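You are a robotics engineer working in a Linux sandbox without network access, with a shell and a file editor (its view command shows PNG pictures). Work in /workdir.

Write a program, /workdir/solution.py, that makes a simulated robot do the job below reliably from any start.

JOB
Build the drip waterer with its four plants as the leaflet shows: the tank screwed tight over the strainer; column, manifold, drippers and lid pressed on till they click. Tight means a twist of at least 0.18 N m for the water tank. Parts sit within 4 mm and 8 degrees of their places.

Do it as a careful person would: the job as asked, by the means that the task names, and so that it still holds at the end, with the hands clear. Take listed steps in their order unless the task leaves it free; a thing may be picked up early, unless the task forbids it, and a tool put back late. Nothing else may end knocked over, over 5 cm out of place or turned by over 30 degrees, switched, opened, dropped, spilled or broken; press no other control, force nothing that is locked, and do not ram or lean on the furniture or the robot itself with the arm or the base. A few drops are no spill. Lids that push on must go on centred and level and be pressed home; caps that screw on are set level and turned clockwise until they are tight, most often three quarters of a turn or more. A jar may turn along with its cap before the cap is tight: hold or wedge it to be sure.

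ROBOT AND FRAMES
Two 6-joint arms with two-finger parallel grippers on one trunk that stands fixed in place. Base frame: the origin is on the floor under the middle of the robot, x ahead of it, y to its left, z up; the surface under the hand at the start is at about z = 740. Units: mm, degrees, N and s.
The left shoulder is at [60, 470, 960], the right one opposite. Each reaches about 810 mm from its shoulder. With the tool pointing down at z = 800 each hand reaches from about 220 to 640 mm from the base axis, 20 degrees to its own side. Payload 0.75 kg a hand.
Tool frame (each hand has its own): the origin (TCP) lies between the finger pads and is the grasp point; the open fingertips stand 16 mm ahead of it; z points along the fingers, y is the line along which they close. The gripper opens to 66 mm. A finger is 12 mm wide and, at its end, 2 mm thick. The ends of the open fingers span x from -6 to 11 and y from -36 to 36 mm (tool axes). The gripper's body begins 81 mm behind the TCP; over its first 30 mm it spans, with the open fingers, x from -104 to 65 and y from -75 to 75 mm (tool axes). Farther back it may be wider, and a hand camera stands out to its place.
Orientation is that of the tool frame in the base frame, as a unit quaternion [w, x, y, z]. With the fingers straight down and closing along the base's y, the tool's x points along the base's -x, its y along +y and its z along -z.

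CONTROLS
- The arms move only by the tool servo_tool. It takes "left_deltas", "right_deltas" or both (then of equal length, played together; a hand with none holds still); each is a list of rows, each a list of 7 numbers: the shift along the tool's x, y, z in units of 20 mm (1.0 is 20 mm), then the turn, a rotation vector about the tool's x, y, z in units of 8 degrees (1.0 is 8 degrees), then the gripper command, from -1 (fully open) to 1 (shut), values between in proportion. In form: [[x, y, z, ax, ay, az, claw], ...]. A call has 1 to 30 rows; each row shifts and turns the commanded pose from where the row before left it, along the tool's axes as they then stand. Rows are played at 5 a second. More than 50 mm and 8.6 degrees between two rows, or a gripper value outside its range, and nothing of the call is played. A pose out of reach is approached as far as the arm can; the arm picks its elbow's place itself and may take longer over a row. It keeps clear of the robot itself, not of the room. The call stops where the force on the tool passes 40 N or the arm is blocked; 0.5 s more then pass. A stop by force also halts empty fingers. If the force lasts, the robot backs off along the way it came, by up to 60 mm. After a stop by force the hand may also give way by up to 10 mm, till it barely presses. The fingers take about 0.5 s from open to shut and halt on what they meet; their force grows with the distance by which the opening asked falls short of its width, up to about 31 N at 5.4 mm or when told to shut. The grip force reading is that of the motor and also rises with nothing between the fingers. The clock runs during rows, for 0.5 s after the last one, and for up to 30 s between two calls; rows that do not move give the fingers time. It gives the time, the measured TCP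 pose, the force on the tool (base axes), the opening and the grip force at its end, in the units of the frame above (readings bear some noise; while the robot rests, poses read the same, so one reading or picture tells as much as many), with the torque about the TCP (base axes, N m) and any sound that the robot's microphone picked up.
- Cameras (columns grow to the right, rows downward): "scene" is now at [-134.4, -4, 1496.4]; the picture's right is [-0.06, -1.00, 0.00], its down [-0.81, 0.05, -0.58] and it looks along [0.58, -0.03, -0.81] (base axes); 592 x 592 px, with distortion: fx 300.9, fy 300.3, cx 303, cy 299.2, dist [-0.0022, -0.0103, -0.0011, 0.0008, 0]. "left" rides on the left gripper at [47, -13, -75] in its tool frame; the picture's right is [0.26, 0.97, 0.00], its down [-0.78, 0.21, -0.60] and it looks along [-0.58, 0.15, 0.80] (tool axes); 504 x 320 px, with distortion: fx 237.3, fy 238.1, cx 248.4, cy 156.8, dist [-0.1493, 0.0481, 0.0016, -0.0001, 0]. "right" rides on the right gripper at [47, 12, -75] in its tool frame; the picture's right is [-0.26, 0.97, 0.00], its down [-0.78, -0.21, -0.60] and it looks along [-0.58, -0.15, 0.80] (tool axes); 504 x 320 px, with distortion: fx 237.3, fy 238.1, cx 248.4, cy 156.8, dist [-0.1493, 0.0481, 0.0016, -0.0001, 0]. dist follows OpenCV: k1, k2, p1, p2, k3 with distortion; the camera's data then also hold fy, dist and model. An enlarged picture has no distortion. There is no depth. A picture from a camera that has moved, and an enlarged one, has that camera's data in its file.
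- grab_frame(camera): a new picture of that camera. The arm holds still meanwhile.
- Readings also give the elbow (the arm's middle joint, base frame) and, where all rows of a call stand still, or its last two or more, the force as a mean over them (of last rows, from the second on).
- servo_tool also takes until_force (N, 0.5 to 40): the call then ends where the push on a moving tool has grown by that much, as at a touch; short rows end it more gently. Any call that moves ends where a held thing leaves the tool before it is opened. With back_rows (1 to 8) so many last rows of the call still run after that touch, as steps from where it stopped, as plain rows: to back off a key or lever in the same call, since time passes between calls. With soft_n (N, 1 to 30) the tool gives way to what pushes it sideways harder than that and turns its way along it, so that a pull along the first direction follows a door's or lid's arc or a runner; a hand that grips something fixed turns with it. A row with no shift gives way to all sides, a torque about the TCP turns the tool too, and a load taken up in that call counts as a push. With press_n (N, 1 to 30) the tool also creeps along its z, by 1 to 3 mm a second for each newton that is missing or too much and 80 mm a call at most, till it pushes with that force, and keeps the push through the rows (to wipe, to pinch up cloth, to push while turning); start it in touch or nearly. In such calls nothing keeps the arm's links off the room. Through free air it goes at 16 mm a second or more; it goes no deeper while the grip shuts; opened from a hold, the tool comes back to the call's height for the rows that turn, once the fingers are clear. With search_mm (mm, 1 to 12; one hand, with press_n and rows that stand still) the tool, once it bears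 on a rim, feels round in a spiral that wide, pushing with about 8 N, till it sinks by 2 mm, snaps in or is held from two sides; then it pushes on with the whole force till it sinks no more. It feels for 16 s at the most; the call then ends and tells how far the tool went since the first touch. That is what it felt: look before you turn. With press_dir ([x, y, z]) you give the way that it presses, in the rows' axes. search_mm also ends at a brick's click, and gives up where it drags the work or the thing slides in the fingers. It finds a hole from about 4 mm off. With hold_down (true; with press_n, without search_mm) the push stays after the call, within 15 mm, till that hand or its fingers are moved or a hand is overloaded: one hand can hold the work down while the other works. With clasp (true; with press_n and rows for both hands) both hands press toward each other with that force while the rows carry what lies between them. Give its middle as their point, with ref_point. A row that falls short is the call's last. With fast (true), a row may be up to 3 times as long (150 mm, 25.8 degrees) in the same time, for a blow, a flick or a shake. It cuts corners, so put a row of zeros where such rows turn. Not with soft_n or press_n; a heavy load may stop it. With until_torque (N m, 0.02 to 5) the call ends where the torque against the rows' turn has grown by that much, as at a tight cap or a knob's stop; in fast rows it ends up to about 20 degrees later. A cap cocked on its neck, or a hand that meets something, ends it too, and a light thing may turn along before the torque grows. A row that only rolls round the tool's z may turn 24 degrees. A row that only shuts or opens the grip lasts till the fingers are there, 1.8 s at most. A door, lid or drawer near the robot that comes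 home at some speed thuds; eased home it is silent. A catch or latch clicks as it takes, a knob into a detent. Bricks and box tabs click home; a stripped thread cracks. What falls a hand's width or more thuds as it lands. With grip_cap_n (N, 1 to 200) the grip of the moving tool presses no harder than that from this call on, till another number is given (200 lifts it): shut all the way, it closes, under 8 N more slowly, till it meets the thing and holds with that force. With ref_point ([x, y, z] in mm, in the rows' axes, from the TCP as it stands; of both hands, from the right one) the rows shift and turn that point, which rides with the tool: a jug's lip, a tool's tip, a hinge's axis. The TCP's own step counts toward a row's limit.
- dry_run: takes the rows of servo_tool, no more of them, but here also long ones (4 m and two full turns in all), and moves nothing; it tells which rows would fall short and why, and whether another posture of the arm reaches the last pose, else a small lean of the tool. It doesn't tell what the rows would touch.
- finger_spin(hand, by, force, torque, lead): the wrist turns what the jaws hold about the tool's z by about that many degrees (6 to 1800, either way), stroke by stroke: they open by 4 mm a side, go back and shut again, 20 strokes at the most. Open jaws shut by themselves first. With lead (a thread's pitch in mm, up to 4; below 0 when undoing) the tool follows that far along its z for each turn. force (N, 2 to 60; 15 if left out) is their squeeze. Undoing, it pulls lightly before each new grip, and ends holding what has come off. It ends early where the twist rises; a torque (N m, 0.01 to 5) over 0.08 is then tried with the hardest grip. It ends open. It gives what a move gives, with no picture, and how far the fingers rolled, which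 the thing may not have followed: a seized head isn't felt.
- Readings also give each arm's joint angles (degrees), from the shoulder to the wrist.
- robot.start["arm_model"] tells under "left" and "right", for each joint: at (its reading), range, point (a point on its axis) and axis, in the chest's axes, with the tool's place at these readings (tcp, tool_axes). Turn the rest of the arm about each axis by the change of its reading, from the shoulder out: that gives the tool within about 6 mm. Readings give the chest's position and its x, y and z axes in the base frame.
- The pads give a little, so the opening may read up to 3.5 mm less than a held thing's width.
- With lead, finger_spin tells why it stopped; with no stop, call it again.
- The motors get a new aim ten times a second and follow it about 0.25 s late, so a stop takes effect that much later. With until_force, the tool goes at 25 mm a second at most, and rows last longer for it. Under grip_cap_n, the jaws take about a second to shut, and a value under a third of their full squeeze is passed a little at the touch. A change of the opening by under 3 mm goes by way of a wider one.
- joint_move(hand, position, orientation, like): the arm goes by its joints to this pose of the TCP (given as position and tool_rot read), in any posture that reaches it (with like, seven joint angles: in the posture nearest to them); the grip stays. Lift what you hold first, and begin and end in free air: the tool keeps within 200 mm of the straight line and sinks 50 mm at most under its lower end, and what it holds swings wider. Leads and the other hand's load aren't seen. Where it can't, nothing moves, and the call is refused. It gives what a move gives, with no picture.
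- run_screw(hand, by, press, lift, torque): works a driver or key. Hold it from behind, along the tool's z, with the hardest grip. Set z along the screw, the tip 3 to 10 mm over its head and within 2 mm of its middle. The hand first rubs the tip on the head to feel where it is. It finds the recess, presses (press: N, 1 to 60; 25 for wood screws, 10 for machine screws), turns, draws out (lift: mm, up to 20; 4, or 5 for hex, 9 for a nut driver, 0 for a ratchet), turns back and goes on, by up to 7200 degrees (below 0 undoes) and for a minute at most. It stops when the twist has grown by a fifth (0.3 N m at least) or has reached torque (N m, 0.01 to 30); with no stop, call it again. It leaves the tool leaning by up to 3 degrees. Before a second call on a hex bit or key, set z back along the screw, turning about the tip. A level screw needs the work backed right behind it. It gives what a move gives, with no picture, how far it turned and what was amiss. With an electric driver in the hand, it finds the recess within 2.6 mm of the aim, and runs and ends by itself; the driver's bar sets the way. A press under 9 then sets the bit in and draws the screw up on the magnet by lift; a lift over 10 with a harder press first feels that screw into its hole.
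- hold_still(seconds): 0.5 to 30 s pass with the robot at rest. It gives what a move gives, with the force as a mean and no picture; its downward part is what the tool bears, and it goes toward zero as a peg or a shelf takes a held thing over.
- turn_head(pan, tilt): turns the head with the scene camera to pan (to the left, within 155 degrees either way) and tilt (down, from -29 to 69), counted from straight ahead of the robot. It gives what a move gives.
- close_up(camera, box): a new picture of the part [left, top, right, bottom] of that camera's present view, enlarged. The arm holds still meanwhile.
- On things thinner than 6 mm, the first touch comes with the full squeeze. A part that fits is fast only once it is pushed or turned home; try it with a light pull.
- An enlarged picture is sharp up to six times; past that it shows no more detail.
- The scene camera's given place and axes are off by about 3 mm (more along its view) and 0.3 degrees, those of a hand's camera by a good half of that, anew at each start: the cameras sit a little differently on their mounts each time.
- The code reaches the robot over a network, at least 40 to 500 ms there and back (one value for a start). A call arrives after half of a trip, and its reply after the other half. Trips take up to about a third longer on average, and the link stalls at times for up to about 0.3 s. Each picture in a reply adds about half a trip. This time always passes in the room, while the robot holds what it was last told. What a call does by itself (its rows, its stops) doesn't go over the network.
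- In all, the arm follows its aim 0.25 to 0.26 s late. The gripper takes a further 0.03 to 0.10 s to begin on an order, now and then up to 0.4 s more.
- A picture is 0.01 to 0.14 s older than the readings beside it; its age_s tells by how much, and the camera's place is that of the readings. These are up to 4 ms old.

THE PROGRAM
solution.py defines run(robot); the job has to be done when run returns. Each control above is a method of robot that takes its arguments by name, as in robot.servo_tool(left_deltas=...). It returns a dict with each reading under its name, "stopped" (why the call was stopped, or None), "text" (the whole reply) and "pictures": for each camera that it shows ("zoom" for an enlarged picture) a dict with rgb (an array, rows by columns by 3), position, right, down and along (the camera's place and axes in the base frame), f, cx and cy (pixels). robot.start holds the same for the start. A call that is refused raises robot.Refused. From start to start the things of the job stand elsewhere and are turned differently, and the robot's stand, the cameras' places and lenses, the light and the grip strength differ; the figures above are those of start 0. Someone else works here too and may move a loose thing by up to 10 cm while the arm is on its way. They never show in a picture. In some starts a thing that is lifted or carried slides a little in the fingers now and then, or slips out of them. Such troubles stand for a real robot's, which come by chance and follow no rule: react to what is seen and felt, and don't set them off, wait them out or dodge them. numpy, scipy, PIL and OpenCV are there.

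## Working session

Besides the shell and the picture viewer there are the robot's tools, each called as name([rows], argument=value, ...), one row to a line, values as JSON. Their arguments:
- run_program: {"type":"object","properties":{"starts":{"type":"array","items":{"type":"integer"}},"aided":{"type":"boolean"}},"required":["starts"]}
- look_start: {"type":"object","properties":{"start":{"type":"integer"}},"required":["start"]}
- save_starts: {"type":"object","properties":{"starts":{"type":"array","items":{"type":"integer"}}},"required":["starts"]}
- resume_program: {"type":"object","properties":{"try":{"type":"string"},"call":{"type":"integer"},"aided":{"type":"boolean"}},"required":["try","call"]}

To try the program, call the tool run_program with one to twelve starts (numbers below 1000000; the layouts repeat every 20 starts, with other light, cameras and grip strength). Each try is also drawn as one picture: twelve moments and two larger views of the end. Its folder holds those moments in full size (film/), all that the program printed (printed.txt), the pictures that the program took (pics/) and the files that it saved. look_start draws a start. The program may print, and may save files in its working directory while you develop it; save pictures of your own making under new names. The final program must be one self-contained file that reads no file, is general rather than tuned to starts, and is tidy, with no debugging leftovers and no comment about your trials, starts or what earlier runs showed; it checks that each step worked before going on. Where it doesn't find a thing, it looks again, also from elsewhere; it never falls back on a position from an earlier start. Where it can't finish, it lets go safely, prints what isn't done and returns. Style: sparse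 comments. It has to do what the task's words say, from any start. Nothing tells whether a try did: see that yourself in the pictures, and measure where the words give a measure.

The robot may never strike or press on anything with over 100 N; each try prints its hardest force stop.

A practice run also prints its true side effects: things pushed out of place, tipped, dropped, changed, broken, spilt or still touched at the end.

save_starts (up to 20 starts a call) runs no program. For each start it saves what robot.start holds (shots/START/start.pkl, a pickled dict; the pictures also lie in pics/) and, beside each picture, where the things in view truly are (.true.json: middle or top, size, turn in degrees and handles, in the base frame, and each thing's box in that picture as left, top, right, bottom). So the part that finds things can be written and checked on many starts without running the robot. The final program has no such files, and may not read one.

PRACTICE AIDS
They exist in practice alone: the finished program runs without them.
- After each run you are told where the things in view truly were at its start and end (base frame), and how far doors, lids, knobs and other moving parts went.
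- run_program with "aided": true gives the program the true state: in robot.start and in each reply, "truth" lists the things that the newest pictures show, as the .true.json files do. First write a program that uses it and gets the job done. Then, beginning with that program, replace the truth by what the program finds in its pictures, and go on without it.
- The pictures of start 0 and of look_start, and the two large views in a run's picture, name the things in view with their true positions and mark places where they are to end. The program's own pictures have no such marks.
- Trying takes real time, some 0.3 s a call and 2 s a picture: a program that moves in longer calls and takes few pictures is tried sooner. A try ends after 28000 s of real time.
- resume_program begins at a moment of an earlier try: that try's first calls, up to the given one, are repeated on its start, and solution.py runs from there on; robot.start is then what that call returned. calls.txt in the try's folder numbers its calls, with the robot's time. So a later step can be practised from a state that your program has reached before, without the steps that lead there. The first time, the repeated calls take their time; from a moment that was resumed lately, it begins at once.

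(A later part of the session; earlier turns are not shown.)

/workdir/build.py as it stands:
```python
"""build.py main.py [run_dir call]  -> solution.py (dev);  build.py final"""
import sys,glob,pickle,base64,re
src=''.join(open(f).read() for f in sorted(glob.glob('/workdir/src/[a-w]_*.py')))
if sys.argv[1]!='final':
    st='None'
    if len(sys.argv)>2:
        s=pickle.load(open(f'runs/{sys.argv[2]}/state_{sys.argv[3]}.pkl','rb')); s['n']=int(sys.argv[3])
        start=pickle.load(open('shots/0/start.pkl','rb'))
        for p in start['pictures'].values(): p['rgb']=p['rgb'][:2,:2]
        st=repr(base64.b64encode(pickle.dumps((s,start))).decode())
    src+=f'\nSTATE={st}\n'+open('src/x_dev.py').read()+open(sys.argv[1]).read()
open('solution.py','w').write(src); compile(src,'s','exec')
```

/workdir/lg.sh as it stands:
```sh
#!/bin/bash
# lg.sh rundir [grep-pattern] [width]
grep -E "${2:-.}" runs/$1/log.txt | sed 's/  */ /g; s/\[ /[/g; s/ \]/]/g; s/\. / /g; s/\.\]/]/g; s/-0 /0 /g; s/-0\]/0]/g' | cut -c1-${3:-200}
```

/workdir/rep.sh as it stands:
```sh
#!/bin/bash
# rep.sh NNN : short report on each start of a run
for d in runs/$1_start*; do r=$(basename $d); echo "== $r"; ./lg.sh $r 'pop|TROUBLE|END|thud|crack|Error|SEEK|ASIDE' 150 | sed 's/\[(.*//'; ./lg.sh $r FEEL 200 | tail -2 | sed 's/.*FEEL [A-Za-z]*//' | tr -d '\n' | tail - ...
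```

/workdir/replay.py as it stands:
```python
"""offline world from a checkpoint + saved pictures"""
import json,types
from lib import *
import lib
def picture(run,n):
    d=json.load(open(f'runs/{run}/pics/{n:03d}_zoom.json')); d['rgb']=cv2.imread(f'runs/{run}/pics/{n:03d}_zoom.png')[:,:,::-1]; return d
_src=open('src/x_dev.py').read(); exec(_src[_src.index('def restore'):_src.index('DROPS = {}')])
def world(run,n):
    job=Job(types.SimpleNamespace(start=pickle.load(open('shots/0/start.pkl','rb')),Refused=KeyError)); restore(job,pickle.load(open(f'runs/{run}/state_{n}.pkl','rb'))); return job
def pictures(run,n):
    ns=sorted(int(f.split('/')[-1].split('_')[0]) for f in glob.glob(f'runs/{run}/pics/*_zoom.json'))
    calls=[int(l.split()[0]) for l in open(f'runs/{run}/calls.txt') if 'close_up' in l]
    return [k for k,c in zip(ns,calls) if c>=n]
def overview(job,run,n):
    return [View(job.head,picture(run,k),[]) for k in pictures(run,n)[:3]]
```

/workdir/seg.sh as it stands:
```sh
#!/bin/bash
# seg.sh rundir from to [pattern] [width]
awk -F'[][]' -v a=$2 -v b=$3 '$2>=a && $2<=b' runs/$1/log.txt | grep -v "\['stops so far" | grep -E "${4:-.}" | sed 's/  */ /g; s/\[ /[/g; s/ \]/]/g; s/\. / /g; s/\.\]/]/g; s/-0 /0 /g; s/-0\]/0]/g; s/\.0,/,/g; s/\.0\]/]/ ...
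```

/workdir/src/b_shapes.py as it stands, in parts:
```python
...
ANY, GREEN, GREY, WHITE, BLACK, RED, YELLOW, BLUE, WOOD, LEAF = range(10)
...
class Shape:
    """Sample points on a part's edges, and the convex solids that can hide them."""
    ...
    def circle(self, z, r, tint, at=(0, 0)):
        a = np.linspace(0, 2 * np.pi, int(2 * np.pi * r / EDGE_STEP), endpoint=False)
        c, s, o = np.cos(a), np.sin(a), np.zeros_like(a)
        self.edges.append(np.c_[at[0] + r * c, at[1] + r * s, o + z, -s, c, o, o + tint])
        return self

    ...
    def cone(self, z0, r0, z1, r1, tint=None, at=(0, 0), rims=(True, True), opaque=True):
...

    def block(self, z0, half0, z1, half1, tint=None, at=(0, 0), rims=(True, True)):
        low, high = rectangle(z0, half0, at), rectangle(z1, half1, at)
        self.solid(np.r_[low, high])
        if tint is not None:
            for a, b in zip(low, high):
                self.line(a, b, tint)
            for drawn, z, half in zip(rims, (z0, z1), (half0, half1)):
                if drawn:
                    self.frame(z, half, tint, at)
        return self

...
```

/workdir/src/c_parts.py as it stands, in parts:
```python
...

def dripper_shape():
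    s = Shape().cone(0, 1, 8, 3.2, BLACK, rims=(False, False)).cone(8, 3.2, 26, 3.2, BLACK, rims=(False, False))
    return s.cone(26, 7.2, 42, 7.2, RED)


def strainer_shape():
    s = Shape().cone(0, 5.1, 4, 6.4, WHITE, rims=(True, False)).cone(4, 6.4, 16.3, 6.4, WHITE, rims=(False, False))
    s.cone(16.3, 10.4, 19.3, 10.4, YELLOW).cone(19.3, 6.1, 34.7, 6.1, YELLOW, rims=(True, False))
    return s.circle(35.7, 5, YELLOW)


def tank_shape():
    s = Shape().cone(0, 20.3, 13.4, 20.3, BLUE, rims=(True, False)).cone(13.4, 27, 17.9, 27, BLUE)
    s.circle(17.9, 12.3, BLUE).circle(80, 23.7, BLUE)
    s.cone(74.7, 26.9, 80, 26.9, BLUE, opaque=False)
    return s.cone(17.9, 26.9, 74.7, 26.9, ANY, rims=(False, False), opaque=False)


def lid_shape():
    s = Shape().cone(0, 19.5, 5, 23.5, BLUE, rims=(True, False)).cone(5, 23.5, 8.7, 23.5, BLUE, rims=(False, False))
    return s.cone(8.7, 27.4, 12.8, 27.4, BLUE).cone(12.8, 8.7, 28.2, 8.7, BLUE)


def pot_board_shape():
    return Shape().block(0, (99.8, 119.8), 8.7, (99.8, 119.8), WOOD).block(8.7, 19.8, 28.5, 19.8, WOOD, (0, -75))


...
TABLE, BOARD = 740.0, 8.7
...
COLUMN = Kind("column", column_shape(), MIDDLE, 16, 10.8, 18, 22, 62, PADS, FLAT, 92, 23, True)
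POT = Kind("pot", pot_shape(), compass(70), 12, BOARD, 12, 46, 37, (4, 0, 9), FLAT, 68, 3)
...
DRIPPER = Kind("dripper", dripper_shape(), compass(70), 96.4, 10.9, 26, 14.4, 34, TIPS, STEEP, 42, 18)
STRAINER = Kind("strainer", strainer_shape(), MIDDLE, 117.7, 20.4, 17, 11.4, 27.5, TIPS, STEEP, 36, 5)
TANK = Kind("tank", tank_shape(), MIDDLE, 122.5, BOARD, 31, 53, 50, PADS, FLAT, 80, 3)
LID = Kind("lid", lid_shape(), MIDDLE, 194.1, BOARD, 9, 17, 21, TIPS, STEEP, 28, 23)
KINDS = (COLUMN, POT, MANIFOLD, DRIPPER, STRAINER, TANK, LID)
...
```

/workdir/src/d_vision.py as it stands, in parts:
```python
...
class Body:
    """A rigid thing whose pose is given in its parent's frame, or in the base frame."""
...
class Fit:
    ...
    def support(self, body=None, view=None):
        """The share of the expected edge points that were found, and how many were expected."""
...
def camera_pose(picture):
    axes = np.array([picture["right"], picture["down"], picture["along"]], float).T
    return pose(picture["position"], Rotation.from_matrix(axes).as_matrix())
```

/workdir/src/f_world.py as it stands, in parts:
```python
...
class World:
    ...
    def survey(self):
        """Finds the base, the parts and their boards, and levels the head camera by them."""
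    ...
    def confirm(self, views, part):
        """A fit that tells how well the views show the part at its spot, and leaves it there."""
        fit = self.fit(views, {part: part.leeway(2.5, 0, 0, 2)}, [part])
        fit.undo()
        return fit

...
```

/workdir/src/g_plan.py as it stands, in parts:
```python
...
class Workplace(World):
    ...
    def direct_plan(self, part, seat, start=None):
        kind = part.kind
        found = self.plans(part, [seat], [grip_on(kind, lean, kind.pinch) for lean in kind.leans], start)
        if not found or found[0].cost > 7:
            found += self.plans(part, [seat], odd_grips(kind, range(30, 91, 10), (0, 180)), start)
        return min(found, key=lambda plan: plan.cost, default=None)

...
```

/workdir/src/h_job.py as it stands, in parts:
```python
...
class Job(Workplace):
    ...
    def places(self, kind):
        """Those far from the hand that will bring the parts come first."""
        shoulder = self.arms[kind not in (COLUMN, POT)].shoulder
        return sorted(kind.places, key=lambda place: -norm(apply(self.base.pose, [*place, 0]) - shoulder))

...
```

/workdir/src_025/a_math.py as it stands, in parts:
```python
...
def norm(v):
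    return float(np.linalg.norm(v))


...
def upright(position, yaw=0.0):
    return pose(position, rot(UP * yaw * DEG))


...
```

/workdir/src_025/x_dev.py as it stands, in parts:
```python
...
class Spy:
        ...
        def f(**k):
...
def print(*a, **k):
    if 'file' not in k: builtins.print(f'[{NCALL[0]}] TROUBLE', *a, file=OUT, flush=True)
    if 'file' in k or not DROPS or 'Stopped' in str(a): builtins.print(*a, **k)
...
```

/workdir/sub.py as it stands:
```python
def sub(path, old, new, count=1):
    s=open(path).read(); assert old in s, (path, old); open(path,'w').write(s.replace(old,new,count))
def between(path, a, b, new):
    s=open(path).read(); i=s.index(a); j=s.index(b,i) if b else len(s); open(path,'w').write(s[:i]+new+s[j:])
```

```bash
cd /workdir && cat > /tmp/e3.py <<'EOF'
from sub import *
between('src/c_parts.py', "def dripper_shape():", "def pot_board_shape", '''def dripper_shape():
    s = Shape().cone(0, 1, 7, 3.3, BLACK, rims=(False, False)).cone(7, 3.3, 26, 3.3, BLACK, rims=(False, False))
    return s.knob(26, 42.4, 7.7, RED)


def strainer_shape():
    s = Shape().cone(0, 5.1, 4, 6.4, WHITE, rims=(True, False)).cone(4, 6.4, 16.3, 6.4, WHITE, rims=(False, False))
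    return s.cone(16.3, 10.4, 19.3, 10.4, YELLOW).knob(19.3, 35.7, 6.1, YELLOW)


def tank_shape():
    s = Shape().cone(0, 20.2, 13.4, 20.2, BLUE, rims=(True, False)).cone(13.4, 26.9, 17.9, 26.9, BLUE)
    s.circle(17.9, 12.3, BLUE).circle(79.9, 23.6, BLUE)
    s.cone(74.7, 26.7, 79.9, 26.7, BLUE, opaque=False)
    return s.cone(17.9, 26.9, 74.7, 26.9, ANY, rims=(False, False), opaque=False)


def lid_shape():
    s = Shape().cone(0, 19.8, 5, 23.7, BLUE, rims=(True, False)).cone(5, 23.7, 8.7, 23.7, BLUE, rims=(False, False))
    return s.cone(8.7, 27.4, 12.8, 27.4, BLUE).knob(12.8, 28.7, 8.7, BLUE)


''')
sub('src/b_shapes.py', "    def block(self, z0", '''    def knob(self, z0, z1, r, tint, chamfer=1.1):
        return self.cone(z0, r, z1 - chamfer, r, tint, rims=(True, False)).circle(z1, r - chamfer, tint)

    def block(self, z0''')
sub('src/c_parts.py', "MIDDLE, 117.7, 20.4,", "MIDDLE, 118.2, 20.4,")
sub('src/c_parts.py', "MIDDLE, 194.1, BOARD,", "MIDDLE, 193.8, BOARD,")
EOF
PYTHONPATH=. python /tmp/e3.py
cat > t21.py <<'EOF'
"""offline survey + plans on saved runs"""
from replay import *
for run in sys.argv[1:]:
    run=run.split('/')[-1]; ref=world(run,min(int(f.split('_')[-1][:-4]) for f in glob.glob(f'runs/{run}/state_*.pkl')))
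    j=Job(types.SimpleNamespace(start=pickle.load(open('shots/0/start.pkl','rb')),Refused=KeyError))
    sc=sorted(glob.glob(f'runs/{run}/pics/*_scene.json'))[-1]
    j.turn_head=lambda *a: setattr(j.head,'local',camera_pose(json.load(open(sc)))); j.overview=lambda: overview(j,run,0)
    j.survey(); err=max(min(norm(p.at-q.at) for q in ref.parts if q.kind is p.kind) for p in j.parts)
    V=j.overview(); sup={k.name[:4]:round(float(min(j.confirm(V,p).support()[0] for p in j.parts if p.kind is k)),2) for k in KINDS}
    costs=[]
    for kind in KINDS:
        for place in j.places(kind):
            seat=Body('seat',None,upright([*place,kind.seat]),j.base if kind in (COLUMN,POT) else j.crown)
            part=min((p for p in j.parts if p.kind is kind and not p.home),key=lambda p:(p.lost,min(norm(p.at-a.shoulder) for a in j.arms)))
            if kind in (DRIPPER,STRAINER,TANK,LID): pl=j.direct_plan(part,seat); costs.append(pl and round(float(pl.cost),1))
            part.parent,part.local,part.home=seat,np.eye(4),True
    print(run,round(err,1),sup,costs,flush=True)
EOF
(python t21.py runs/025_start* > a.txt &  python t21.py runs/024_start* runs/023_start1[13] > b.txt; wait); cat a.txt b.txt
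```

```text
025_start24 0.2 {'colu': 0.79, 'pot': 0.83, 'mani': 0.74, 'drip': 0.88, 'stra': 0.92, 'tank': 0.85, 'lid': 0.89} [1.8, 1.6, 0.6, 0.5, 0.7, 0.5, 0.6]
025_start25 0.2 {'colu': 0.83, 'pot': 0.83, 'mani': 0.76, 'drip': 0.92, 'stra': 0.93, 'tank': 0.84, 'lid': 0.84} [2.1, 1.7, 0.6, 0.6, 0.7, 0.5, 0.6]
025_start26 0.4 {'colu': 0.78, 'pot': 0.85, 'mani': 0.8, 'drip': 0.9, 'stra': 0.94, 'tank': 0.86, 'lid': 0.87} [1.6, 1.5, 0.6, 0.5, 0.7, 0.4, 0.6]
025_start27 0.3 {'colu': 0.79, 'pot': 0.86, 'mani': 0.81, 'drip': 0.92, 'stra': 0.94, 'tank': 0.83, 'lid': 0.88} [1.8, 1.6, 0.6, 0.5, 0.7, 0.5, 0.5]
025_start28 0.3 {'colu': 0.81, 'pot': 0.85, 'mani': 0.79, 'drip': 0.94, 'stra': 0.95, 'tank': 0.83, 'lid': 0.89} [1.8, 1.5, 0.6, 0.5, 0.7, 0.4, 0.5]
025_start29 0.4 {'colu': 0.78, 'pot': 0.82, 'mani': 0.76, 'drip': 0.91, 'stra': 0.9, 'tank': 0.85, 'lid': 0.85} [1.9, 1.6, 0.6, 0.5, 0.8, 0.5, 0.5]
025_start30 0.3 {'colu': 0.78, 'pot': 0.81, 'mani': 0.75, 'drip': 0.9, 'stra': 0.9, 'tank': 0.86, 'lid': 0.87} [2.1, 1.7, 0.6, 0.6, 0.8, 0.5, 0.5]
025_start31 0.3 {'colu': 0.8, 'pot': 0.82, 'mani': 0.78, 'drip': 0.89, 'stra': 0.92, 'tank': 0.76, 'lid': 0.82} [1.8, 1.6, 0.6, 0.5, 0.7, 0.5, 0.5]
024_start18 0.4 {'colu': 0.79, 'pot': 0.81, 'mani': 0.76, 'drip': 0.86, 'stra': 0.91, 'tank': 0.79, 'lid': 0.85} [1.9, 1.7, 0.6, 0.5, 0.8, 0.5, 0.5]
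024_start19 0.4 {'colu': 0.82, 'pot': 0.87, 'mani': 0.8, 'drip': 0.88, 'stra': 0.94, 'tank': 0.8, 'lid': 0.88} [1.8, 1.5, 0.6, 0.5, 0.7, 0.4, 0.6]
024_start20 0.4 {'colu': 0.82, 'pot': 0.88, 'mani': 0.8, 'drip': 0.91, 'stra': 0.95, 'tank': 0.8, 'lid': 0.87} [2.1, 1.7, 0.6, 0.5, 0.7, 0.5, 0.6]
024_start21 0.2 {'colu': 0.77, 'pot': 0.79, 'mani': 0.73, 'drip': 0.91, 'stra': 0.92, 'tank': 0.83, 'lid': 0.87} [1.7, 1.5, 0.6, 0.5, 0.7, 0.4, 0.6]
024_start22 0.3 {'colu': 0.78, 'pot': 0.81, 'mani': 0.78, 'drip': 0.93, 'stra': 0.91, 'tank': 0.81, 'lid': 0.85} [2.1, 1.7, 0.6, 0.5, 0.8, 0.5, 0.5]
024_start23 0.3 {'colu': 0.76, 'pot': 0.84, 'mani': 0.77, 'drip': 0.86, 'stra': 0.91, 'tank': 0.77, 'lid': 0.85} [1.7, 1.5, 0.6, 0.5, 0.7, 0.4, 0.6]
023_start11 0.3 {'colu': 0.77, 'pot': 0.84, 'mani': 0.78, 'drip': 0.84, 'stra': 0.9, 'tank': 0.83, 'lid': 0.85} [1.8, 1.7, 0.6, 0.5, 0.7, 0.5, 0.6]
023_start13 0.2 {'colu': 0.81, 'pot': 0.81, 'mani': 0.79, 'drip': 0.92, 'stra': 0.94, 'tank': 0.86, 'lid': 0.86} [1.6, 1.5, 0.6, 0.6, 0.7, 0.4, 0.6]
```

```bash
cd /workdir && python build.py m9.py
```

```text
(no output)
```

run_program(starts=[32,33,34,35,36,37,38,39])

```text
start 32: the program ran to its end; ended at 1276 s after 743 calls; force stops 0; side effects: none; picture: runs/026_start32/film.png
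truly, at the start (base frame, mm): potted jade plant middle [475.0, 350.0, 783.0], turned -90.0 degrees; potted jade plant middle [475.0, 270.0, 783.0], turned -90.0 degrees; potted jade plant middle [575.0, 350.0, 783.0], turned -90.0 degrees; potted jade plant middle [575.0, 270.0, 783.0], turned -90.0 degrees; yellow strainer middle [425.0, -412.0, 778.0], turned -90.0 degrees; square column middle [525.0, 195.0, 797.0], turned -90.0 degrees; cross manifold middle [581.0, -353.0, 768.0], turned -90.0 degrees; red dripper middle [427.0, -212.0, 772.0], turned -90.0 degrees; red dripper middle [427.0, -262.0, 772.0], turned -90.0 degrees; red dripper middle [426.0, -312.0, 772.0], turned -90.0 degrees; red dripper middle [426.0, -362.0, 772.0], turned -90.0 degrees; water tank middle [637.0, -213.0, 789.0], turned -90.0 degrees; tank lid middle [517.0, -212.0, 763.0], turned -90.0 degrees; waterer base middle [525.0, -15.0, 757.0], turned -90.0 degrees; waterer pot board middle [525.0, 270.0, 754.0], turned -90.0 degrees; waterer parts board middle [536.0, -312.0, 758.0], turned -90.0 degrees
truly, at the end (base frame, mm): potted jade plant middle [526.0, -85.0, 786.0], turned -30.0 degrees; potted jade plant middle [596.0, -15.0, 786.0], turned -85.0 degrees; potted jade plant middle [455.0, -13.0, 786.0], turned -65.0 degrees; potted jade plant middle [526.0, 57.0, 786.0], turned -50.0 degrees; yellow strainer middle [525.0, -14.0, 875.0], turned -101.0 degrees; square column middle [525.0, -14.0, 802.0], turned 180.0 degrees; cross manifold middle [525.0, -14.0, 855.0], turned 0.0 degrees; red dripper middle [455.0, -14.0, 858.0], turned -30.0 degrees; red dripper middle [525.0, -84.0, 858.0], turned -31.0 degrees; red dripper middle [525.0, 56.0, 858.0], turned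 -121.0 degrees; water tank middle [525.0, -14.0, 902.0], turned -56.0 degrees; tank lid middle [525.0, -14.0, 949.0], turned -130.0 degrees; waterer parts board middle [536.0, -312.0, 758.0], turned -90.0 degrees; waterer pot board middle [525.0, 270.0, 754.0], turned -90.0 degrees
tank: the tank or a part beside it is not where it was

start 33: the program ran to its end; ended at 1345 s after 704 calls; force stops 0; side effects: none; picture: runs/026_start33/film.png
truly, at the start (base frame, mm): potted jade plant middle [485.0, 349.0, 783.0], turned -91.0 degrees; potted jade plant middle [484.0, 269.0, 783.0], turned -91.0 degrees; potted jade plant middle [585.0, 348.0, 783.0], turned -91.0 degrees; potted jade plant middle [584.0, 268.0, 783.0], turned -91.0 degrees; yellow strainer middle [409.0, -432.0, 778.0], turned -87.0 degrees; square column middle [533.0, 193.0, 797.0], turned -91.0 degrees; cross manifold middle [561.0, -364.0, 768.0], turned -87.0 degrees; red dripper middle [399.0, -232.0, 772.0], turned -87.0 degrees; red dripper middle [402.0, -282.0, 772.0], turned -87.0 degrees; red dripper middle [404.0, -332.0, 772.0], turned -87.0 degrees; red dripper middle [407.0, -382.0, 772.0], turned -87.0 degrees; water tank middle [609.0, -222.0, 789.0], turned -87.0 degrees; tank lid middle [489.0, -228.0, 763.0], turned -87.0 degrees; waterer parts board middle [514.0, -327.0, 758.0], turned -87.0 degrees; waterer base middle [525.0, -15.0, 757.0], turned -90.0 degrees; waterer pot board middle [534.0, 268.0, 754.0], turned -91.0 degrees
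truly, at the end (base frame, mm): potted jade plant middle [525.0, -84.0, 786.0], turned -36.0 degrees; potted jade plant middle [594.0, -15.0, 786.0], turned -86.0 degrees; potted jade plant middle [456.0, -15.0, 786.0], turned -136.0 degrees; potted jade plant middle [526.0, 55.0, 786.0], turned -50.0 degrees; yellow strainer middle [525.0, -14.0, 875.0], turned -11.0 degrees; square column middle [525.0, -14.0, 802.0], turned 179.0 degrees; cross manifold middle [525.0, -14.0, 855.0], turned -90.0 degrees; red dripper middle [524.0, -84.0, 858.0], turned -130.0 degrees; red dripper middle [455.0, -14.0, 858.0], turned -118.0 degrees; red dripper middle [525.0, 56.0, 858.0], turned -127.0 degrees; water tank middle [525.0, -14.0, 903.0], turned -107.0 degrees; tank lid middle [525.0, -14.0, 949.0], turned -27.0 degrees; waterer parts board middle [513.0, -326.0, 758.0], turned -87.0 degrees; waterer pot board middle [534.0, 268.0, 754.0], turned -91.0 degrees

start 34: the program ran to its end; ended at 1257 s after 723 calls; force stops 0; side effects: none; picture: runs/026_start34/film.png
truly, at the start (base frame, mm): potted jade plant middle [490.0, 351.0, 783.0], turned -96.0 degrees; potted jade plant middle [482.0, 271.0, 783.0], turned -96.0 degrees; potted jade plant middle [590.0, 340.0, 783.0], turned -96.0 degrees; potted jade plant middle [581.0, 261.0, 783.0], turned -96.0 degrees; yellow strainer middle [406.0, -416.0, 778.0], turned -87.0 degrees; square column middle [524.0, 191.0, 797.0], turned -96.0 degrees; cross manifold middle [557.0, -347.0, 768.0], turned -87.0 degrees; red dripper middle [394.0, -216.0, 772.0], turned -87.0 degrees; red dripper middle [397.0, -266.0, 772.0], turned -87.0 degrees; red dripper middle [400.0, -316.0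, 772.0], turned -87.0 degrees; red dripper middle [403.0, -366.0, 772.0], turned -87.0 degrees; water tank middle [603.0, -204.0, 789.0], turned -87.0 degrees; tank lid middle [484.0, -211.0, 763.0], turned -87.0 degrees; waterer pot board middle [532.0, 266.0, 754.0], turned -96.0 degrees; waterer parts board middle [510.0, -309.0, 758.0], turned -87.0 degrees; waterer base middle [525.0, -15.0, 757.0], turned -90.0 degrees
truly, at the end (base frame, mm): potted jade plant middle [525.0, -84.0, 786.0], turned -56.0 degrees; potted jade plant middle [594.0, -14.0, 786.0], turned -101.0 degrees; potted jade plant middle [454.0, -14.0, 786.0], turned 169.0 degrees; potted jade plant middle [524.0, 55.0, 786.0], turned -106.0 degrees; yellow strainer middle [525.0, -14.0, 875.0], turned -17.0 degrees; square column middle [524.0, -14.0, 802.0], turned 179.0 degrees; cross manifold middle [524.0, -14.0, 855.0], turned 0.0 degrees; red dripper middle [454.0, -14.0, 858.0], turned -26.0 degrees; red dripper middle [524.0, -84.0, 858.0], turned -26.0 degrees; red dripper middle [524.0, 56.0, 858.0], turned -17.0 degrees; water tank middle [524.0, -14.0, 903.0], turned -37.0 degrees; tank lid middle [524.0, -14.0, 949.0], turned -126.0 degrees; waterer parts board middle [509.0, -309.0, 758.0], turned -87.0 degrees; waterer pot board middle [532.0, 266.0, 754.0], turned -96.0 degrees

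start 35: the program ran to its end; ended at 1437 s after 738 calls; force stops 0; side effects: none; picture: runs/026_start35/film.png
truly, at the start (base frame, mm): potted jade plant middle [480.0, 340.0, 783.0], turned -85.0 degrees; potted jade plant middle [487.0, 260.0, 783.0], turned -85.0 degrees; potted jade plant middle [579.0, 348.0, 783.0], turned -85.0 degrees; potted jade plant middle [586.0, 269.0, 783.0], turned -85.0 degrees; yellow strainer middle [406.0, -435.0, 778.0], turned -95.0 degrees; square column middle [543.0, 190.0, 797.0], turned -85.0 degrees; cross manifold middle [566.0, -390.0, 768.0], turned -95.0 degrees; red dripper middle [424.0, -236.0, 772.0], turned -95.0 degrees; red dripper middle [420.0, -286.0, 772.0], turned -95.0 degrees; red dripper middle [415.0, -335.0, 772.0], turned -95.0 degrees; red dripper middle [410.0, -385.0, 772.0], turned -95.0 degrees; water tank middle [634.0, -256.0, 789.0], turned -95.0 degrees; tank lid middle [514.0, -244.0, 763.0], turned -95.0 degrees; waterer parts board middle [525.0, -346.0, 758.0], turned -95.0 degrees; waterer base middle [525.0, -15.0, 757.0], turned -90.0 degrees; waterer pot board middle [536.0, 264.0, 754.0], turned -85.0 degrees
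truly, at the end (base frame, mm): potted jade plant middle [525.0, -84.0, 786.0], turned -25.0 degrees; potted jade plant middle [596.0, -15.0, 786.0], turned -81.0 degrees; potted jade plant middle [456.0, -15.0, 786.0], turned -60.0 degrees; potted jade plant middle [526.0, 56.0, 786.0], turned -45.0 degrees; yellow strainer middle [525.0, -14.0, 875.0], turned 4.0 degrees; square column middle [525.0, -14.0, 802.0], turned 180.0 degrees; cross manifold middle [525.0, -14.0, 855.0], turned -90.0 degrees; red dripper middle [455.0, -14.0, 858.0], turned -26.0 degrees; red dripper middle [525.0, -84.0, 858.0], turned -46.0 degrees; red dripper middle [525.0, 56.0, 858.0], turned -16.0 degrees; water tank middle [525.0, -14.0, 903.0], turned -28.0 degrees; tank lid middle [525.0, -14.0, 949.0], turned -126.0 degrees; waterer parts board middle [524.0, -346.0, 758.0], turned -95.0 degrees; waterer pot board middle [536.0, 264.0, 754.0], turned -85.0 degrees
tank: the tank or a part beside it is not where it was

start 36: the program ran to its end; ended at 1305 s after 750 calls; force stops 0; side effects: none; picture: runs/026_start36/film.png
truly, at the start (base frame, mm): potted jade plant middle [473.0, 347.0, 783.0], turned -90.0 degrees; potted jade plant middle [472.0, 267.0, 783.0], turned -90.0 degrees; potted jade plant middle [573.0, 346.0, 783.0], turned -90.0 degrees; potted jade plant middle [572.0, 266.0, 783.0], turned -90.0 degrees; yellow strainer middle [382.0, -449.0, 778.0], turned -93.0 degrees; square column middle [522.0, 192.0, 797.0], turned -90.0 degrees; cross manifold middle [540.0, -398.0, 768.0], turned -93.0 degrees; red dripper middle [393.0, -250.0, 772.0], turned -93.0 degrees; red dripper middle [391.0, -299.0, 772.0], turned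 -93.0 degrees; red dripper middle [388.0, -349.0, 772.0], turned -93.0 degrees; red dripper middle [385.0, -399.0, 772.0], turned -93.0 degrees; water tank middle [603.0, -261.0, 789.0], turned -93.0 degrees; tank lid middle [483.0, -255.0, 763.0], turned -93.0 degrees; waterer parts board middle [498.0, -356.0, 758.0], turned -93.0 degrees; waterer base middle [525.0, -15.0, 757.0], turned -90.0 degrees; waterer pot board middle [522.0, 267.0, 754.0], turned -90.0 degrees
truly, at the end (base frame, mm): potted jade plant middle [523.0, -85.0, 786.0], turned -140.0 degrees; potted jade plant middle [595.0, -14.0, 786.0], turned -176.0 degrees; potted jade plant middle [456.0, -15.0, 786.0], turned -58.0 degrees; potted jade plant middle [525.0, 55.0, 786.0], turned -105.0 degrees; yellow strainer middle [525.0, -14.0, 875.0], turned -114.0 degrees; square column middle [525.0, -14.0, 802.0], turned 180.0 degrees; cross manifold middle [525.0, -14.0, 855.0], turned 0.0 degrees; red dripper middle [455.0, -14.0, 858.0], turned -24.0 degrees; red dripper middle [525.0, -84.0, 858.0], turned -133.0 degrees; red dripper middle [525.0, 56.0, 858.0], turned -14.0 degrees; water tank middle [525.0, -14.0, 903.0], turned -53.0 degrees; tank lid middle [525.0, -14.0, 949.0], turned -123.0 degrees; waterer parts board middle [498.0, -356.0, 758.0], turned -93.0 degrees; waterer pot board middle [522.0, 267.0, 754.0], turned -90.0 degrees
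pot: the pot or a part beside it is not where it was

start 37: the program ran to its end; ended at 1352 s after 745 calls; force stops 0; side effects: none; picture: runs/026_start37/film.png
truly, at the start (base frame, mm): potted jade plant middle [474.0, 347.0, 783.0], turned -89.0 degrees; potted jade plant middle [476.0, 267.0, 783.0], turned -89.0 degrees; potted jade plant middle [574.0, 350.0, 783.0], turned -89.0 degrees; potted jade plant middle [576.0, 270.0, 783.0], turned -89.0 degrees; yellow strainer middle [425.0, -453.0, 778.0], turned -91.0 degrees; square column middle [528.0, 194.0, 797.0], turned -89.0 degrees; cross manifold middle [581.0, -396.0, 768.0], turned -91.0 degrees; red dripper middle [429.0, -253.0, 772.0], turned -91.0 degrees; red dripper middle [428.0, -303.0, 772.0], turned -91.0 degrees; red dripper middle [427.0, -353.0, 772.0], turned -91.0 degrees; red dripper middle [426.0, -403.0, 772.0], turned -91.0 degrees; water tank middle [639.0, -257.0, 789.0], turned -91.0 degrees; tank lid middle [519.0, -255.0, 763.0], turned -91.0 degrees; waterer base middle [525.0, -15.0, 757.0], turned -90.0 degrees; waterer pot board middle [526.0, 269.0, 754.0], turned -89.0 degrees; waterer parts board middle [537.0, -355.0, 758.0], turned -91.0 degrees
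truly, at the end (base frame, mm): potted jade plant middle [525.0, -86.0, 786.0], turned -33.0 degrees; potted jade plant middle [595.0, -15.0, 786.0], turned -83.0 degrees; potted jade plant middle [455.0, -15.0, 786.0], turned -81.0 degrees; potted jade plant middle [526.0, 55.0, 786.0], turned 14.0 degrees; yellow strainer middle [525.0, -15.0, 875.0], turned -92.0 degrees; square column middle [525.0, -15.0, 802.0], turned 180.0 degrees; cross manifold middle [525.0, -15.0, 855.0], turned -91.0 degrees; red dripper middle [455.0, -13.0, 858.0], turned -122.0 degrees; red dripper middle [524.0, -85.0, 858.0], turned -126.0 degrees; red dripper middle [526.0, 55.0, 858.0], turned -115.0 degrees; water tank middle [525.0, -15.0, 902.0], turned -116.0 degrees; tank lid middle [525.0, -15.0, 949.0], turned -112.0 degrees; waterer parts board middle [536.0, -356.0, 758.0], turned -91.0 degrees; waterer pot board middle [526.0, 269.0, 754.0], turned -89.0 degrees
pot: the left arm was stopped: stopped in row 16 (left hand): the held thing left the tool; the commanded pose is now the measured one
pot: the left arm was stopped: stopped in row 8 (left hand): the held thing left the tool; the commanded pose is now the measured one

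start 38: the program ran to its end; ended at 1593 s after 751 calls; force stops 0; side effects: none; picture: runs/026_start38/film.png
truly, at the start (base frame, mm): potted jade plant middle [470.0, 353.0, 783.0], turned -95.0 degrees; potted jade plant middle [463.0, 273.0, 783.0], turned -95.0 degrees; potted jade plant middle [570.0, 344.0, 783.0], turned -95.0 degrees; potted jade plant middle [562.0, 264.0, 783.0], turned -95.0 degrees; yellow strainer middle [376.0, -417.0, 778.0], turned -103.0 degrees; square column middle [505.0, 194.0, 797.0], turned -95.0 degrees; cross manifold middle [541.0, -393.0, 768.0], turned -103.0 degrees; red dripper middle [421.0, -222.0, 772.0], turned -103.0 degrees; red dripper middle [410.0, -270.0, 772.0], turned -103.0 degrees; red dripper middle [399.0, -319.0, 772.0], turned -103.0 degrees; red dripper middle [387.0, -368.0, 772.0], turned -103.0 degrees; water tank middle [626.0, -269.0, 789.0], turned -103.0 degrees; tank lid middle [509.0, -242.0, 763.0], turned -103.0 degrees; waterer parts board middle [506.0, -344.0, 758.0], turned -103.0 degrees; waterer base middle [525.0, -15.0, 757.0], turned -90.0 degrees; waterer pot board middle [512.0, 269.0, 754.0], turned -95.0 degrees
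truly, at the end (base frame, mm): potted jade plant middle [524.0, -84.0, 786.0], turned -24.0 degrees; potted jade plant middle [595.0, -13.0, 786.0], turned 165.0 degrees; potted jade plant middle [456.0, -14.0, 786.0], turned -70.0 degrees; potted jade plant middle [526.0, 56.0, 786.0], turned -126.0 degrees; yellow strainer middle [525.0, -15.0, 875.0], turned -132.0 degrees; square column middle [525.0, -14.0, 802.0], turned 179.0 degrees; cross manifold middle [525.0, -14.0, 855.0], turned -90.0 degrees; red dripper middle [455.0, -14.0, 858.0], turned -133.0 degrees; red dripper middle [525.0, -84.0, 858.0], turned -143.0 degrees; red dripper middle [525.0, 56.0, 858.0], turned -13.0 degrees; water tank middle [525.0, -14.0, 902.0], turned -114.0 degrees; tank lid middle [525.0, -14.0, 949.0], turned -114.0 degrees; waterer parts board middle [506.0, -344.0, 758.0], turned -103.0 degrees; waterer pot board middle [512.0, 269.0, 754.0], turned -95.0 degrees

start 39: the program ran to its end; ended at 1286 s after 710 calls; force stops 0; side effects: none; picture: runs/026_start39/film.png
truly, at the start (base frame, mm): potted jade plant middle [475.0, 350.0, 783.0], turned -90.0 degrees; potted jade plant middle [475.0, 270.0, 783.0], turned -90.0 degrees; potted jade plant middle [575.0, 350.0, 783.0], turned -90.0 degrees; potted jade plant middle [575.0, 270.0, 783.0], turned -90.0 degrees; yellow strainer middle [423.0, -435.0, 778.0], turned -87.0 degrees; square column middle [525.0, 195.0, 797.0], turned -90.0 degrees; cross manifold middle [574.0, -368.0, 768.0], turned -87.0 degrees; red dripper middle [413.0, -235.0, 772.0], turned -87.0 degrees; red dripper middle [415.0, -285.0, 772.0], turned -87.0 degrees; red dripper middle [418.0, -335.0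, 772.0], turned -87.0 degrees; red dripper middle [420.0, -385.0, 772.0], turned -87.0 degrees; water tank middle [623.0, -225.0, 789.0], turned -87.0 degrees; tank lid middle [503.0, -231.0, 763.0], turned -87.0 degrees; waterer parts board middle [528.0, -330.0, 758.0], turned -87.0 degrees; waterer base middle [525.0, -15.0, 757.0], turned -90.0 degrees; waterer pot board middle [525.0, 270.0, 754.0], turned -90.0 degrees
truly, at the end (base frame, mm): potted jade plant middle [525.0, -84.0, 786.0], turned -32.0 degrees; potted jade plant middle [595.0, -14.0, 786.0], turned 180.0 degrees; potted jade plant middle [455.0, -15.0, 786.0], turned -115.0 degrees; potted jade plant middle [524.0, 56.0, 786.0], turned -100.0 degrees; yellow strainer middle [524.0, -14.0, 875.0], turned -88.0 degrees; square column middle [524.0, -14.0, 802.0], turned -180.0 degrees; cross manifold middle [524.0, -14.0, 855.0], turned 0.0 degrees; red dripper middle [454.0, -14.0, 858.0], turned -118.0 degrees; red dripper middle [525.0, -84.0, 858.0], turned -127.0 degrees; red dripper middle [524.0, 56.0, 858.0], turned -116.0 degrees; water tank middle [524.0, -14.0, 903.0], turned -88.0 degrees; tank lid middle [524.0, -14.0, 949.0], turned -17.0 degrees; waterer parts board middle [527.0, -330.0, 758.0], turned -87.0 degrees; waterer pot board middle [525.0, 270.0, 754.0], turned -90.0 degrees
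```

```bash
cd /workdir; ./rep.sh 026
```

```text
== 026_start32
[449] TROUBLE tank: the tank or a part beside it is not where it was
[459] SEEK found tank mid [581.6 -237.1 789.4] tilt 0 dir 88 10.5s []
[743] END wall 1286 cpu 150 t 1276.0
 [0.01 0.06 -0.03 0 0.02 0.06 0 0.04] [0.13 0.19 0.21 0.2 0.05 0.32 0.28 0.73] crown [-0.5 -0.2 0][0 0 0] t 1262.3
== 026_start33
[704] END wall 1307 cpu 137 t 1345.0
 [-0.02 0.02 0.06 -0.02 -0.02 -0.02 0.02 0.08] [0.18 0.25 0.26 0.28 0.3] crown [-0.5 0.1 0][0 0 0.2] t 1329.8
== 026_start34
[723] END wall 1249 cpu 137 t 1257.0
 [0.03 0.09 -0.01 0.07 -0.01 0.08 0.17 0.22 0.26 0.2 0.29] [0.28 0.31] crown [-0.5 0.1 0][0 0 0.1] t 1242.7
== 026_start35
[455] TROUBLE tank: the tank or a part beside it is not where it was
[465] SEEK found tank mid [582.7 -305.1 789.5] tilt 0 dir -59 9.9s []
[738] END wall 1391 cpu 148 t 1437.2
 -0.04 -0.01 -0.01 -0.02 0] [0.01 -0.39 0.08 0.01 0.05 0.15 0.22 0.24 0.24 0.25 0.27 0.31] crown [-0.3 0.1 0][0 0 -0.2] t 1421.9
== 026_start36
[151] TROUBLE pot: the pot or a part beside it is not where it was
[161] SEEK found pot mid [513.5 316.7 783.5] tilt 0 dir -166 29.4s []
[750] END wall 1319 cpu 173 t 1305.0
 [-0.02 0 0.02 -0.01 -0.02 0.04 -0.02 0.07] [0.15 0.2 0.21 0.22 0.28 0.26 0.29] crown [-0.5 0.3 0][0 0 0.2] t 1291.6
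== 026_start37
[146] TROUBLE pot: the left arm was stopped: stopped in row 16 (left hand): the held thing left the tool; the commanded pose is now the measured one
[156] SEEK found pot mid [541 436.6 762.6] tilt 80 dir 74 28.8s []
[203] TROUBLE pot: the left arm was stopped: stopped in row 8 (left hand): the held thing left the tool; the commanded pose is now the measured one
[213] SEEK found pot mid [539.7 341.7 771.8] tilt 80 dir 77 28.0s []
[745] END wall 1409 cpu 203 t 1351.6
 [0 -0.03 0.02 -0.02 0.04 -0.02 -0.03 0.05] [0.12 0.2 0.24 0.14 0.27 0.28 0.31] crown [-0.4 0.3 0][0 0 -0.8] t 1337.8
== 026_start38
[751] END wall 1491 cpu 139 t 1593.1
0.03 -0.04 0.01 0.03] [0.04 0.02 0.05 0.14 0.2 0.15 0.23 0.2 0.26 0.24 0.29 0.23 0.3 0.58] crown [-0.4 0.1 0][0 0 0.1] t 1576.0
== 026_start39
[710] END wall 1283 cpu 134 t 1285.5
 [-0.01 -0.01 0 0.01 -0.01 0.04 0.16 0.16 0.19 0.18 0.21] [0.29 0.25 0.32] crown [-0.5 0.4 0][0 0 0.1] t 1270.8
```

View /workdir/runs/026_start37/film.png

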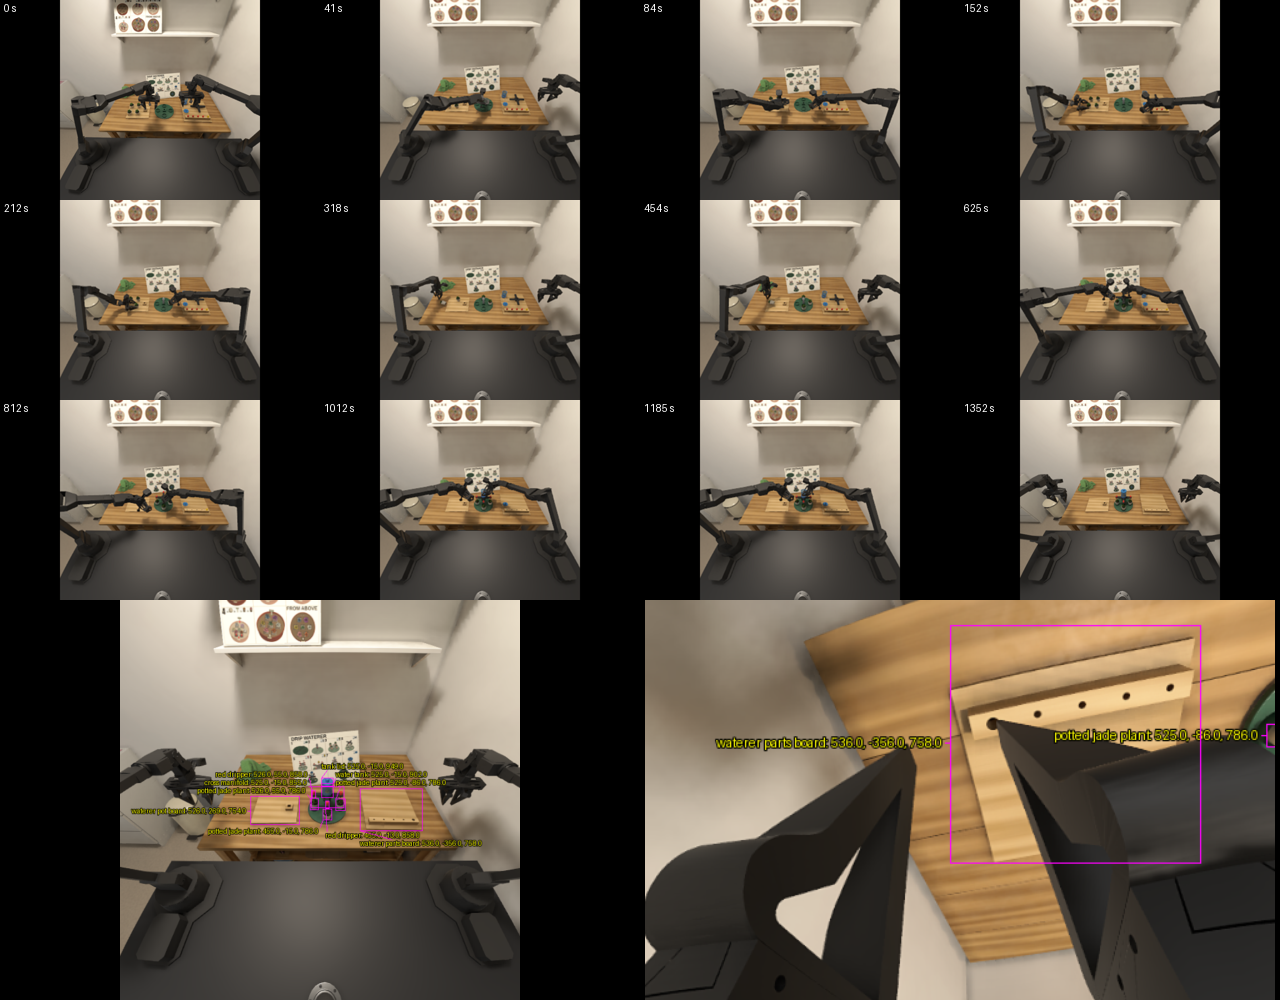

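```bash
cd /workdir && ./seg.sh 026_start37 139 146 . 230; echo; ./seg.sh 026_start37 196 203 . 230; echo; ./lg.sh 026_start37 'ALIGN' 130
```

```text
[139] mv l 7 [575.5 355.5 834.6] err [-0.1 1.4 -1.6][0 0.2 0.2] q [2 30 104 70 33 -103] F [-3 0 0] gap 60.2
[140] FIT27 0.2s left:0.76 | pot[-0.2 0.3 0][0 0 0](0.88/117) left hand[-0.1 0.3 -0.2][-0.1 0.1 -0.1]
[141] mv l 13 [577.2 355 796.5] err [1.6 0.5 1.3][0.2 -0.3 -0.1] q [2 36 104 78 32 -113] F [1 2 0] gap 60.2
[142] FIT28 0.2s left:0.68 | pot[0.3 -0.8 -0.1][0 0 0](0.82/163) left hand[0.2 -0.5 0.2][0 0 0]
[143] mv l 1 [575.3 354.5 795.1] err [-0.6 0.8 -0.2][0.1 0.1 0] q [2 36 104 78 32 -113] F [2 1 1] gap 60.2
[144] GRASP pot [118.2 365.1 -2.9][0.3 0 -25.1] inhand [0 0 0][0 0 0] crown [0 0 0][0 0 0] t 270.4
[145] !! servo_tool 274.3 ['stopped in row 16 (left hand): the held thing left the tool; the commanded pose is now the measured one']
[146] jump 275.1 [-0.11 1.54 0 0.28 -0.66 -0.03 0.49] [2 30 0 104 72 33 -106]
[146] mv l 13 [576.9 354.5 830.1] err [1.4 0.2 4.7][0.2 -0.5 -0.2] q [2 31 104 71 33 -105] F [0 1 -3] gap 0.0
[146] TROUBLE pot: the left arm was stopped: stopped in row 16 (left hand): the held thing left the tool; the commanded pose is now the measured one

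[196] mv l 7 [578.2 275.4 835.4] err [0.4 1.3 -0.9][0.1 0 0] q [11 33 99 67 31 -97] F [4 1 0] gap 60.2
[197] FIT52 0.2s left:0.78 | pot[-0.1 0.1 0][0 0 0](0.89/111) left hand[0.1 -0.1 0.3][-0.1 -0.1 0.1]
[198] mv l 14 [578.3 275 796.5] err [0.4 0.7 1.2][-0.1 0.1 0.1] q [11 38 99 76 30 -106] F [-7 2 1] gap 60.2
[199] FIT53 0.2s left:0.81 | pot[0.1 0 0][0 0 0](0.84/159) left hand[-0.2 0.1 -0.4][0 0 0]
[200] GRASP pot [50.6 215.3 -1.8][0 -0.1 -39.8] inhand [0 0 0][0 0 0] crown [0 0 0][0 0 0] t 405.0
[201] mv l 13 [578.4 274.2 825.4] err [0.1 -0.7 -1][0 -0.1 -0.4] q [11 35 99 70 31 -99] F [6 -1 -5] gap 44.2
[202] !! servo_tool 411.1 ['stopped in row 8 (left hand): the held thing left the tool; the commanded pose is now the measured one']
[203] jump 411.9 [-0.02 1.31 0 0.42 -0.21 0.15 0.27] [14 23 0 95 48 33 -70]
[203] mv l 24 [575.2 257.9 915.5] err [48.9 200.3 87.3][0.7 1.4 -36.9] q [14 24 96 48 34 -70] F [-4 1 -3] gap 0.0
[203] TROUBLE pot: the left arm was stopped: stopped in row 8 (left hand): the held thing left the tool; the commanded pose is now the measured one

[56] ALIGN column [-0.3 0.6 19.3][0.1 0.3 -0.2] inhand [0.9 0.1 -0.3][-0.3 0.6 0.8] crown [0 0 0][0 0 0] t 115.5
[89] ALIGN pot [-0.4 0 16][0 0.2 0.1] inhand [-0.6 -0.5 -0.8][0 0.4 0.1] crown [0 0 0][0 0 0] t 173.6
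[121] ALIGN pot [-0.6 0.1 15.2][0.4 -0.3 0.1] inhand [-1 -0.5 -0.7][-0.3 -0.3 0.6] crown [0 0 0][0 0 0] t 230.5
[178] ALIGN pot [-0.1 -0.2 15.4][0.2 -0.1 0.1] inhand [0.8 -1.3 2.3][0.3 -2.8 -0.6] crown [0 0 0][0 0 0] t 366.5
[234] ALIGN pot [-0.6 0.2 15.7][0.3 0 0] inhand [0.8 -0.4 -0.8][-0.3 -0.7 0.6] crown [0 0 0][0 0 0] t 501.7
[263] ALIGN manifold [-0.3 -0.4 14.9][-0.1 0.1 0] inhand [0.7 0.1 0.2][0.2 -0.1 0.1] crown [0 0 0][0 0 0] t 553.6
[300] ALIGN dripper [0.2 -0.6 30.2][-0.4 -0.5 -0.1] inhand [0.3 -0.2 -0.3][0.2 0 -0.2] crown [-0.5 0.2 0][0 0 -0.8] t 612.5
[347] ALIGN dripper [0.2 0.4 30.8][0.1 -0.2 0.3] inhand [-0.6 -0.2 -1.2][0.1 -0.2 -0.1] crown [-1 0.6 0][0 0 -0.4] t 688.1
[390] ALIGN dripper [-0.4 0.5 30.7][0.2 0.3 0.4] inhand [-1 0 1][-0.4 -1.2 0.3] crown [-0.6 0 0][0 0 -0.6] t 758.4
[429] ALIGN dripper [0.2 0.3 28.9][0.1 0.2 0] inhand [-0.8 -0.1 -0.3][0.1 -0.1 0] crown [-0.8 0.4 0][0 0 -0.9] t 821.8
[464] ALIGN strainer [0.1 -0.2 20.5][-0.1 0.3 -0.1] inhand [-1 -0.1 -0.9][-0.1 -0.1 0.1] crown [-0.6 0.3 0][0 0 -0.6] t 879.7
[501] ALIGN tank [0.4 0.3 36.6][0.4 -0.1 0.2] inhand [1.5 0.2 -0.4][-0.1 0 0.1] crown [-0.6 0.2 0][0 0 -0.6] t 937.2
[726] ALIGN lid [0 0.6 13.5][0.1 -0.2 0.1] inhand [0.2 -0.2 0.9][0.1 -0.4 -0.1] crown [-0.4 0.2 0][0 0 -0.7] t 1320.6
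```

```bash
cd /workdir && for r in 026_start32 026_start35; do n=$(./lg.sh $r 'FEEL True' | sed 's/^\[\([0-9]*\).*/\1/' | tail -1); ./seg.sh $r $((n-13)) $((n+5)) 'press|FEEL|INSPECT|!!' 150; echo; done
```

```text
[676] press 1.5 z 913.0 err [0.1 0 0.1] [0 0.1 0] F [-3 -4 1] 0.15 gap 51.1
[679] INSPECT tank [-0.2 0.2 0.8][-0.1 -0.3 0] inhand crown [-0.5 0 0][0 0 -0.1] t 1174.0
[682] press 3 z 912.5 err [-0.4 0.3 0] [-0.1 -0.1 0.2] F [16 10 1] 0.36 gap 51.1
[683] press 3 z 912.5 err [-0.4 0.2 -0.1] [-0.4 0 0.4] F [16 11 0] 0.41 gap 51.1
[684] press 3 z 912.5 err [-0.6 0 -0.1] [-0.2 -0.1 0.7] F [16 10 -1] 0.43 gap 51.1
[685] press 3 z 912.5 err [-0.4 -0.1 -0.1] [0 -0.2 0.5] F [16 10 0] 0.41 gap 51.1
[686] press 3 z 912.4 err [-0.5 0 -0.2] [-0.3 -0.1 0] F [15 9 1] 0.25 gap 51.1
[687] press 3 z 912.1 err [-0.5 0 -0.5] [-0.4 0 0.4] F [13 9 2] 0.45 gap 51.1
[688] press 3 z 912.1 err [-0.6 0.1 -0.5] [-0.4 0 0.4] F [14 9 0] 0.39 gap 51.1
[689] press 3 z 912.0 err [-0.7 0.1 -0.6] [-0.7 -0.4 0.7] F [15 11 0] 0.81 gap 51.4
[689] FEEL True [0.13 0.19 0.21 0.2 0.05 0.32 0.28 0.73]
[690] press 1.5 z 912.0 err [0.1 0 0] [0.1 -0.1 0.1] F [8 7 4] 0.31 gap 51.4
[693] INSPECT tank [0 0.2 0.4][0.2 -0.1 0] inhand crown [-0.5 0.1 0][0 0 0.1] t 1192.6

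[670] press 3 z 914.6 err [-0.2 0 0.3] [0 -0.1 0.1] F [16 11 0] 0.32 gap 51.1
[671] press 3 z 914.5 err [-0.3 -0.2 0.2] [0.1 -0.2 -0.3] F [3 2 -3] -0.11 gap 51.1
[672] press 3 z 914.5 err [-0.2 0 0.2] [-0.1 0 0.1] F [14 10 1] 0.23 gap 51.1
[673] press 3 z 914.5 err [-0.4 0.1 0.2] [0 -0.2 -0.1] F [10 7 -1] 0.07 gap 51.1
[674] press 3 z 914.5 err [-0.5 0.1 0.2] [-0.1 -0.1 0.4] F [-9 -11 6] 0.13 gap 51.1
[675] press 3 z 914.3 err [-0.3 0.2 0] [-0.2 -0.2 0.4] F [-10 -12 5] 0.3 gap 51.1
[676] press 3 z 914.4 err [-0.3 0.3 0.1] [-0.1 -0.2 0.6] F [-11 -13 5] 0.38 gap 51.1
[677] press 3 z 914.4 err [-0.3 0.2 0.1] [-0.1 -0.2 0.6] F [-11 -13 6] 0.41 gap 51.1
[678] press 3 z 914.2 err [-0.2 0.4 -0.1] [-0.2 -0.1 0.4] F [-11 -14 4] 0.43 gap 51.1
[679] press 3 z 914.5 err [-0.2 0.2 0.2] [-0.2 -0.1 0.5] F [-10 -15 5] 0.45 gap 51.1
[680] press 3 z 914.3 err [-0.5 0.5 0] [-0.2 -0.2 0.4] F [-12 -15 6] 0.48 gap 51.1
[681] press 3 z 914.2 err [-0.2 0.4 -0.1] [-0.2 -0.1 0.6] F [-12 -15 5] 0.53 gap 51.1
[681] FEEL True [0.01 -0.39 0.08 0.01 0.05 0.15 0.22 0.24 0.24 0.25 0.27 0.31]
[682] press 1.5 z 914.3 err [0.1 0 0.1] [0 0 -0.1] F [0 -1 0] 0.42 gap 51.1
[685] INSPECT tank [0 0.1 0.6][0.1 -0.3 0] inhand crown [-0.5 0.1 0][0 0 0.1] t 1337.7
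```

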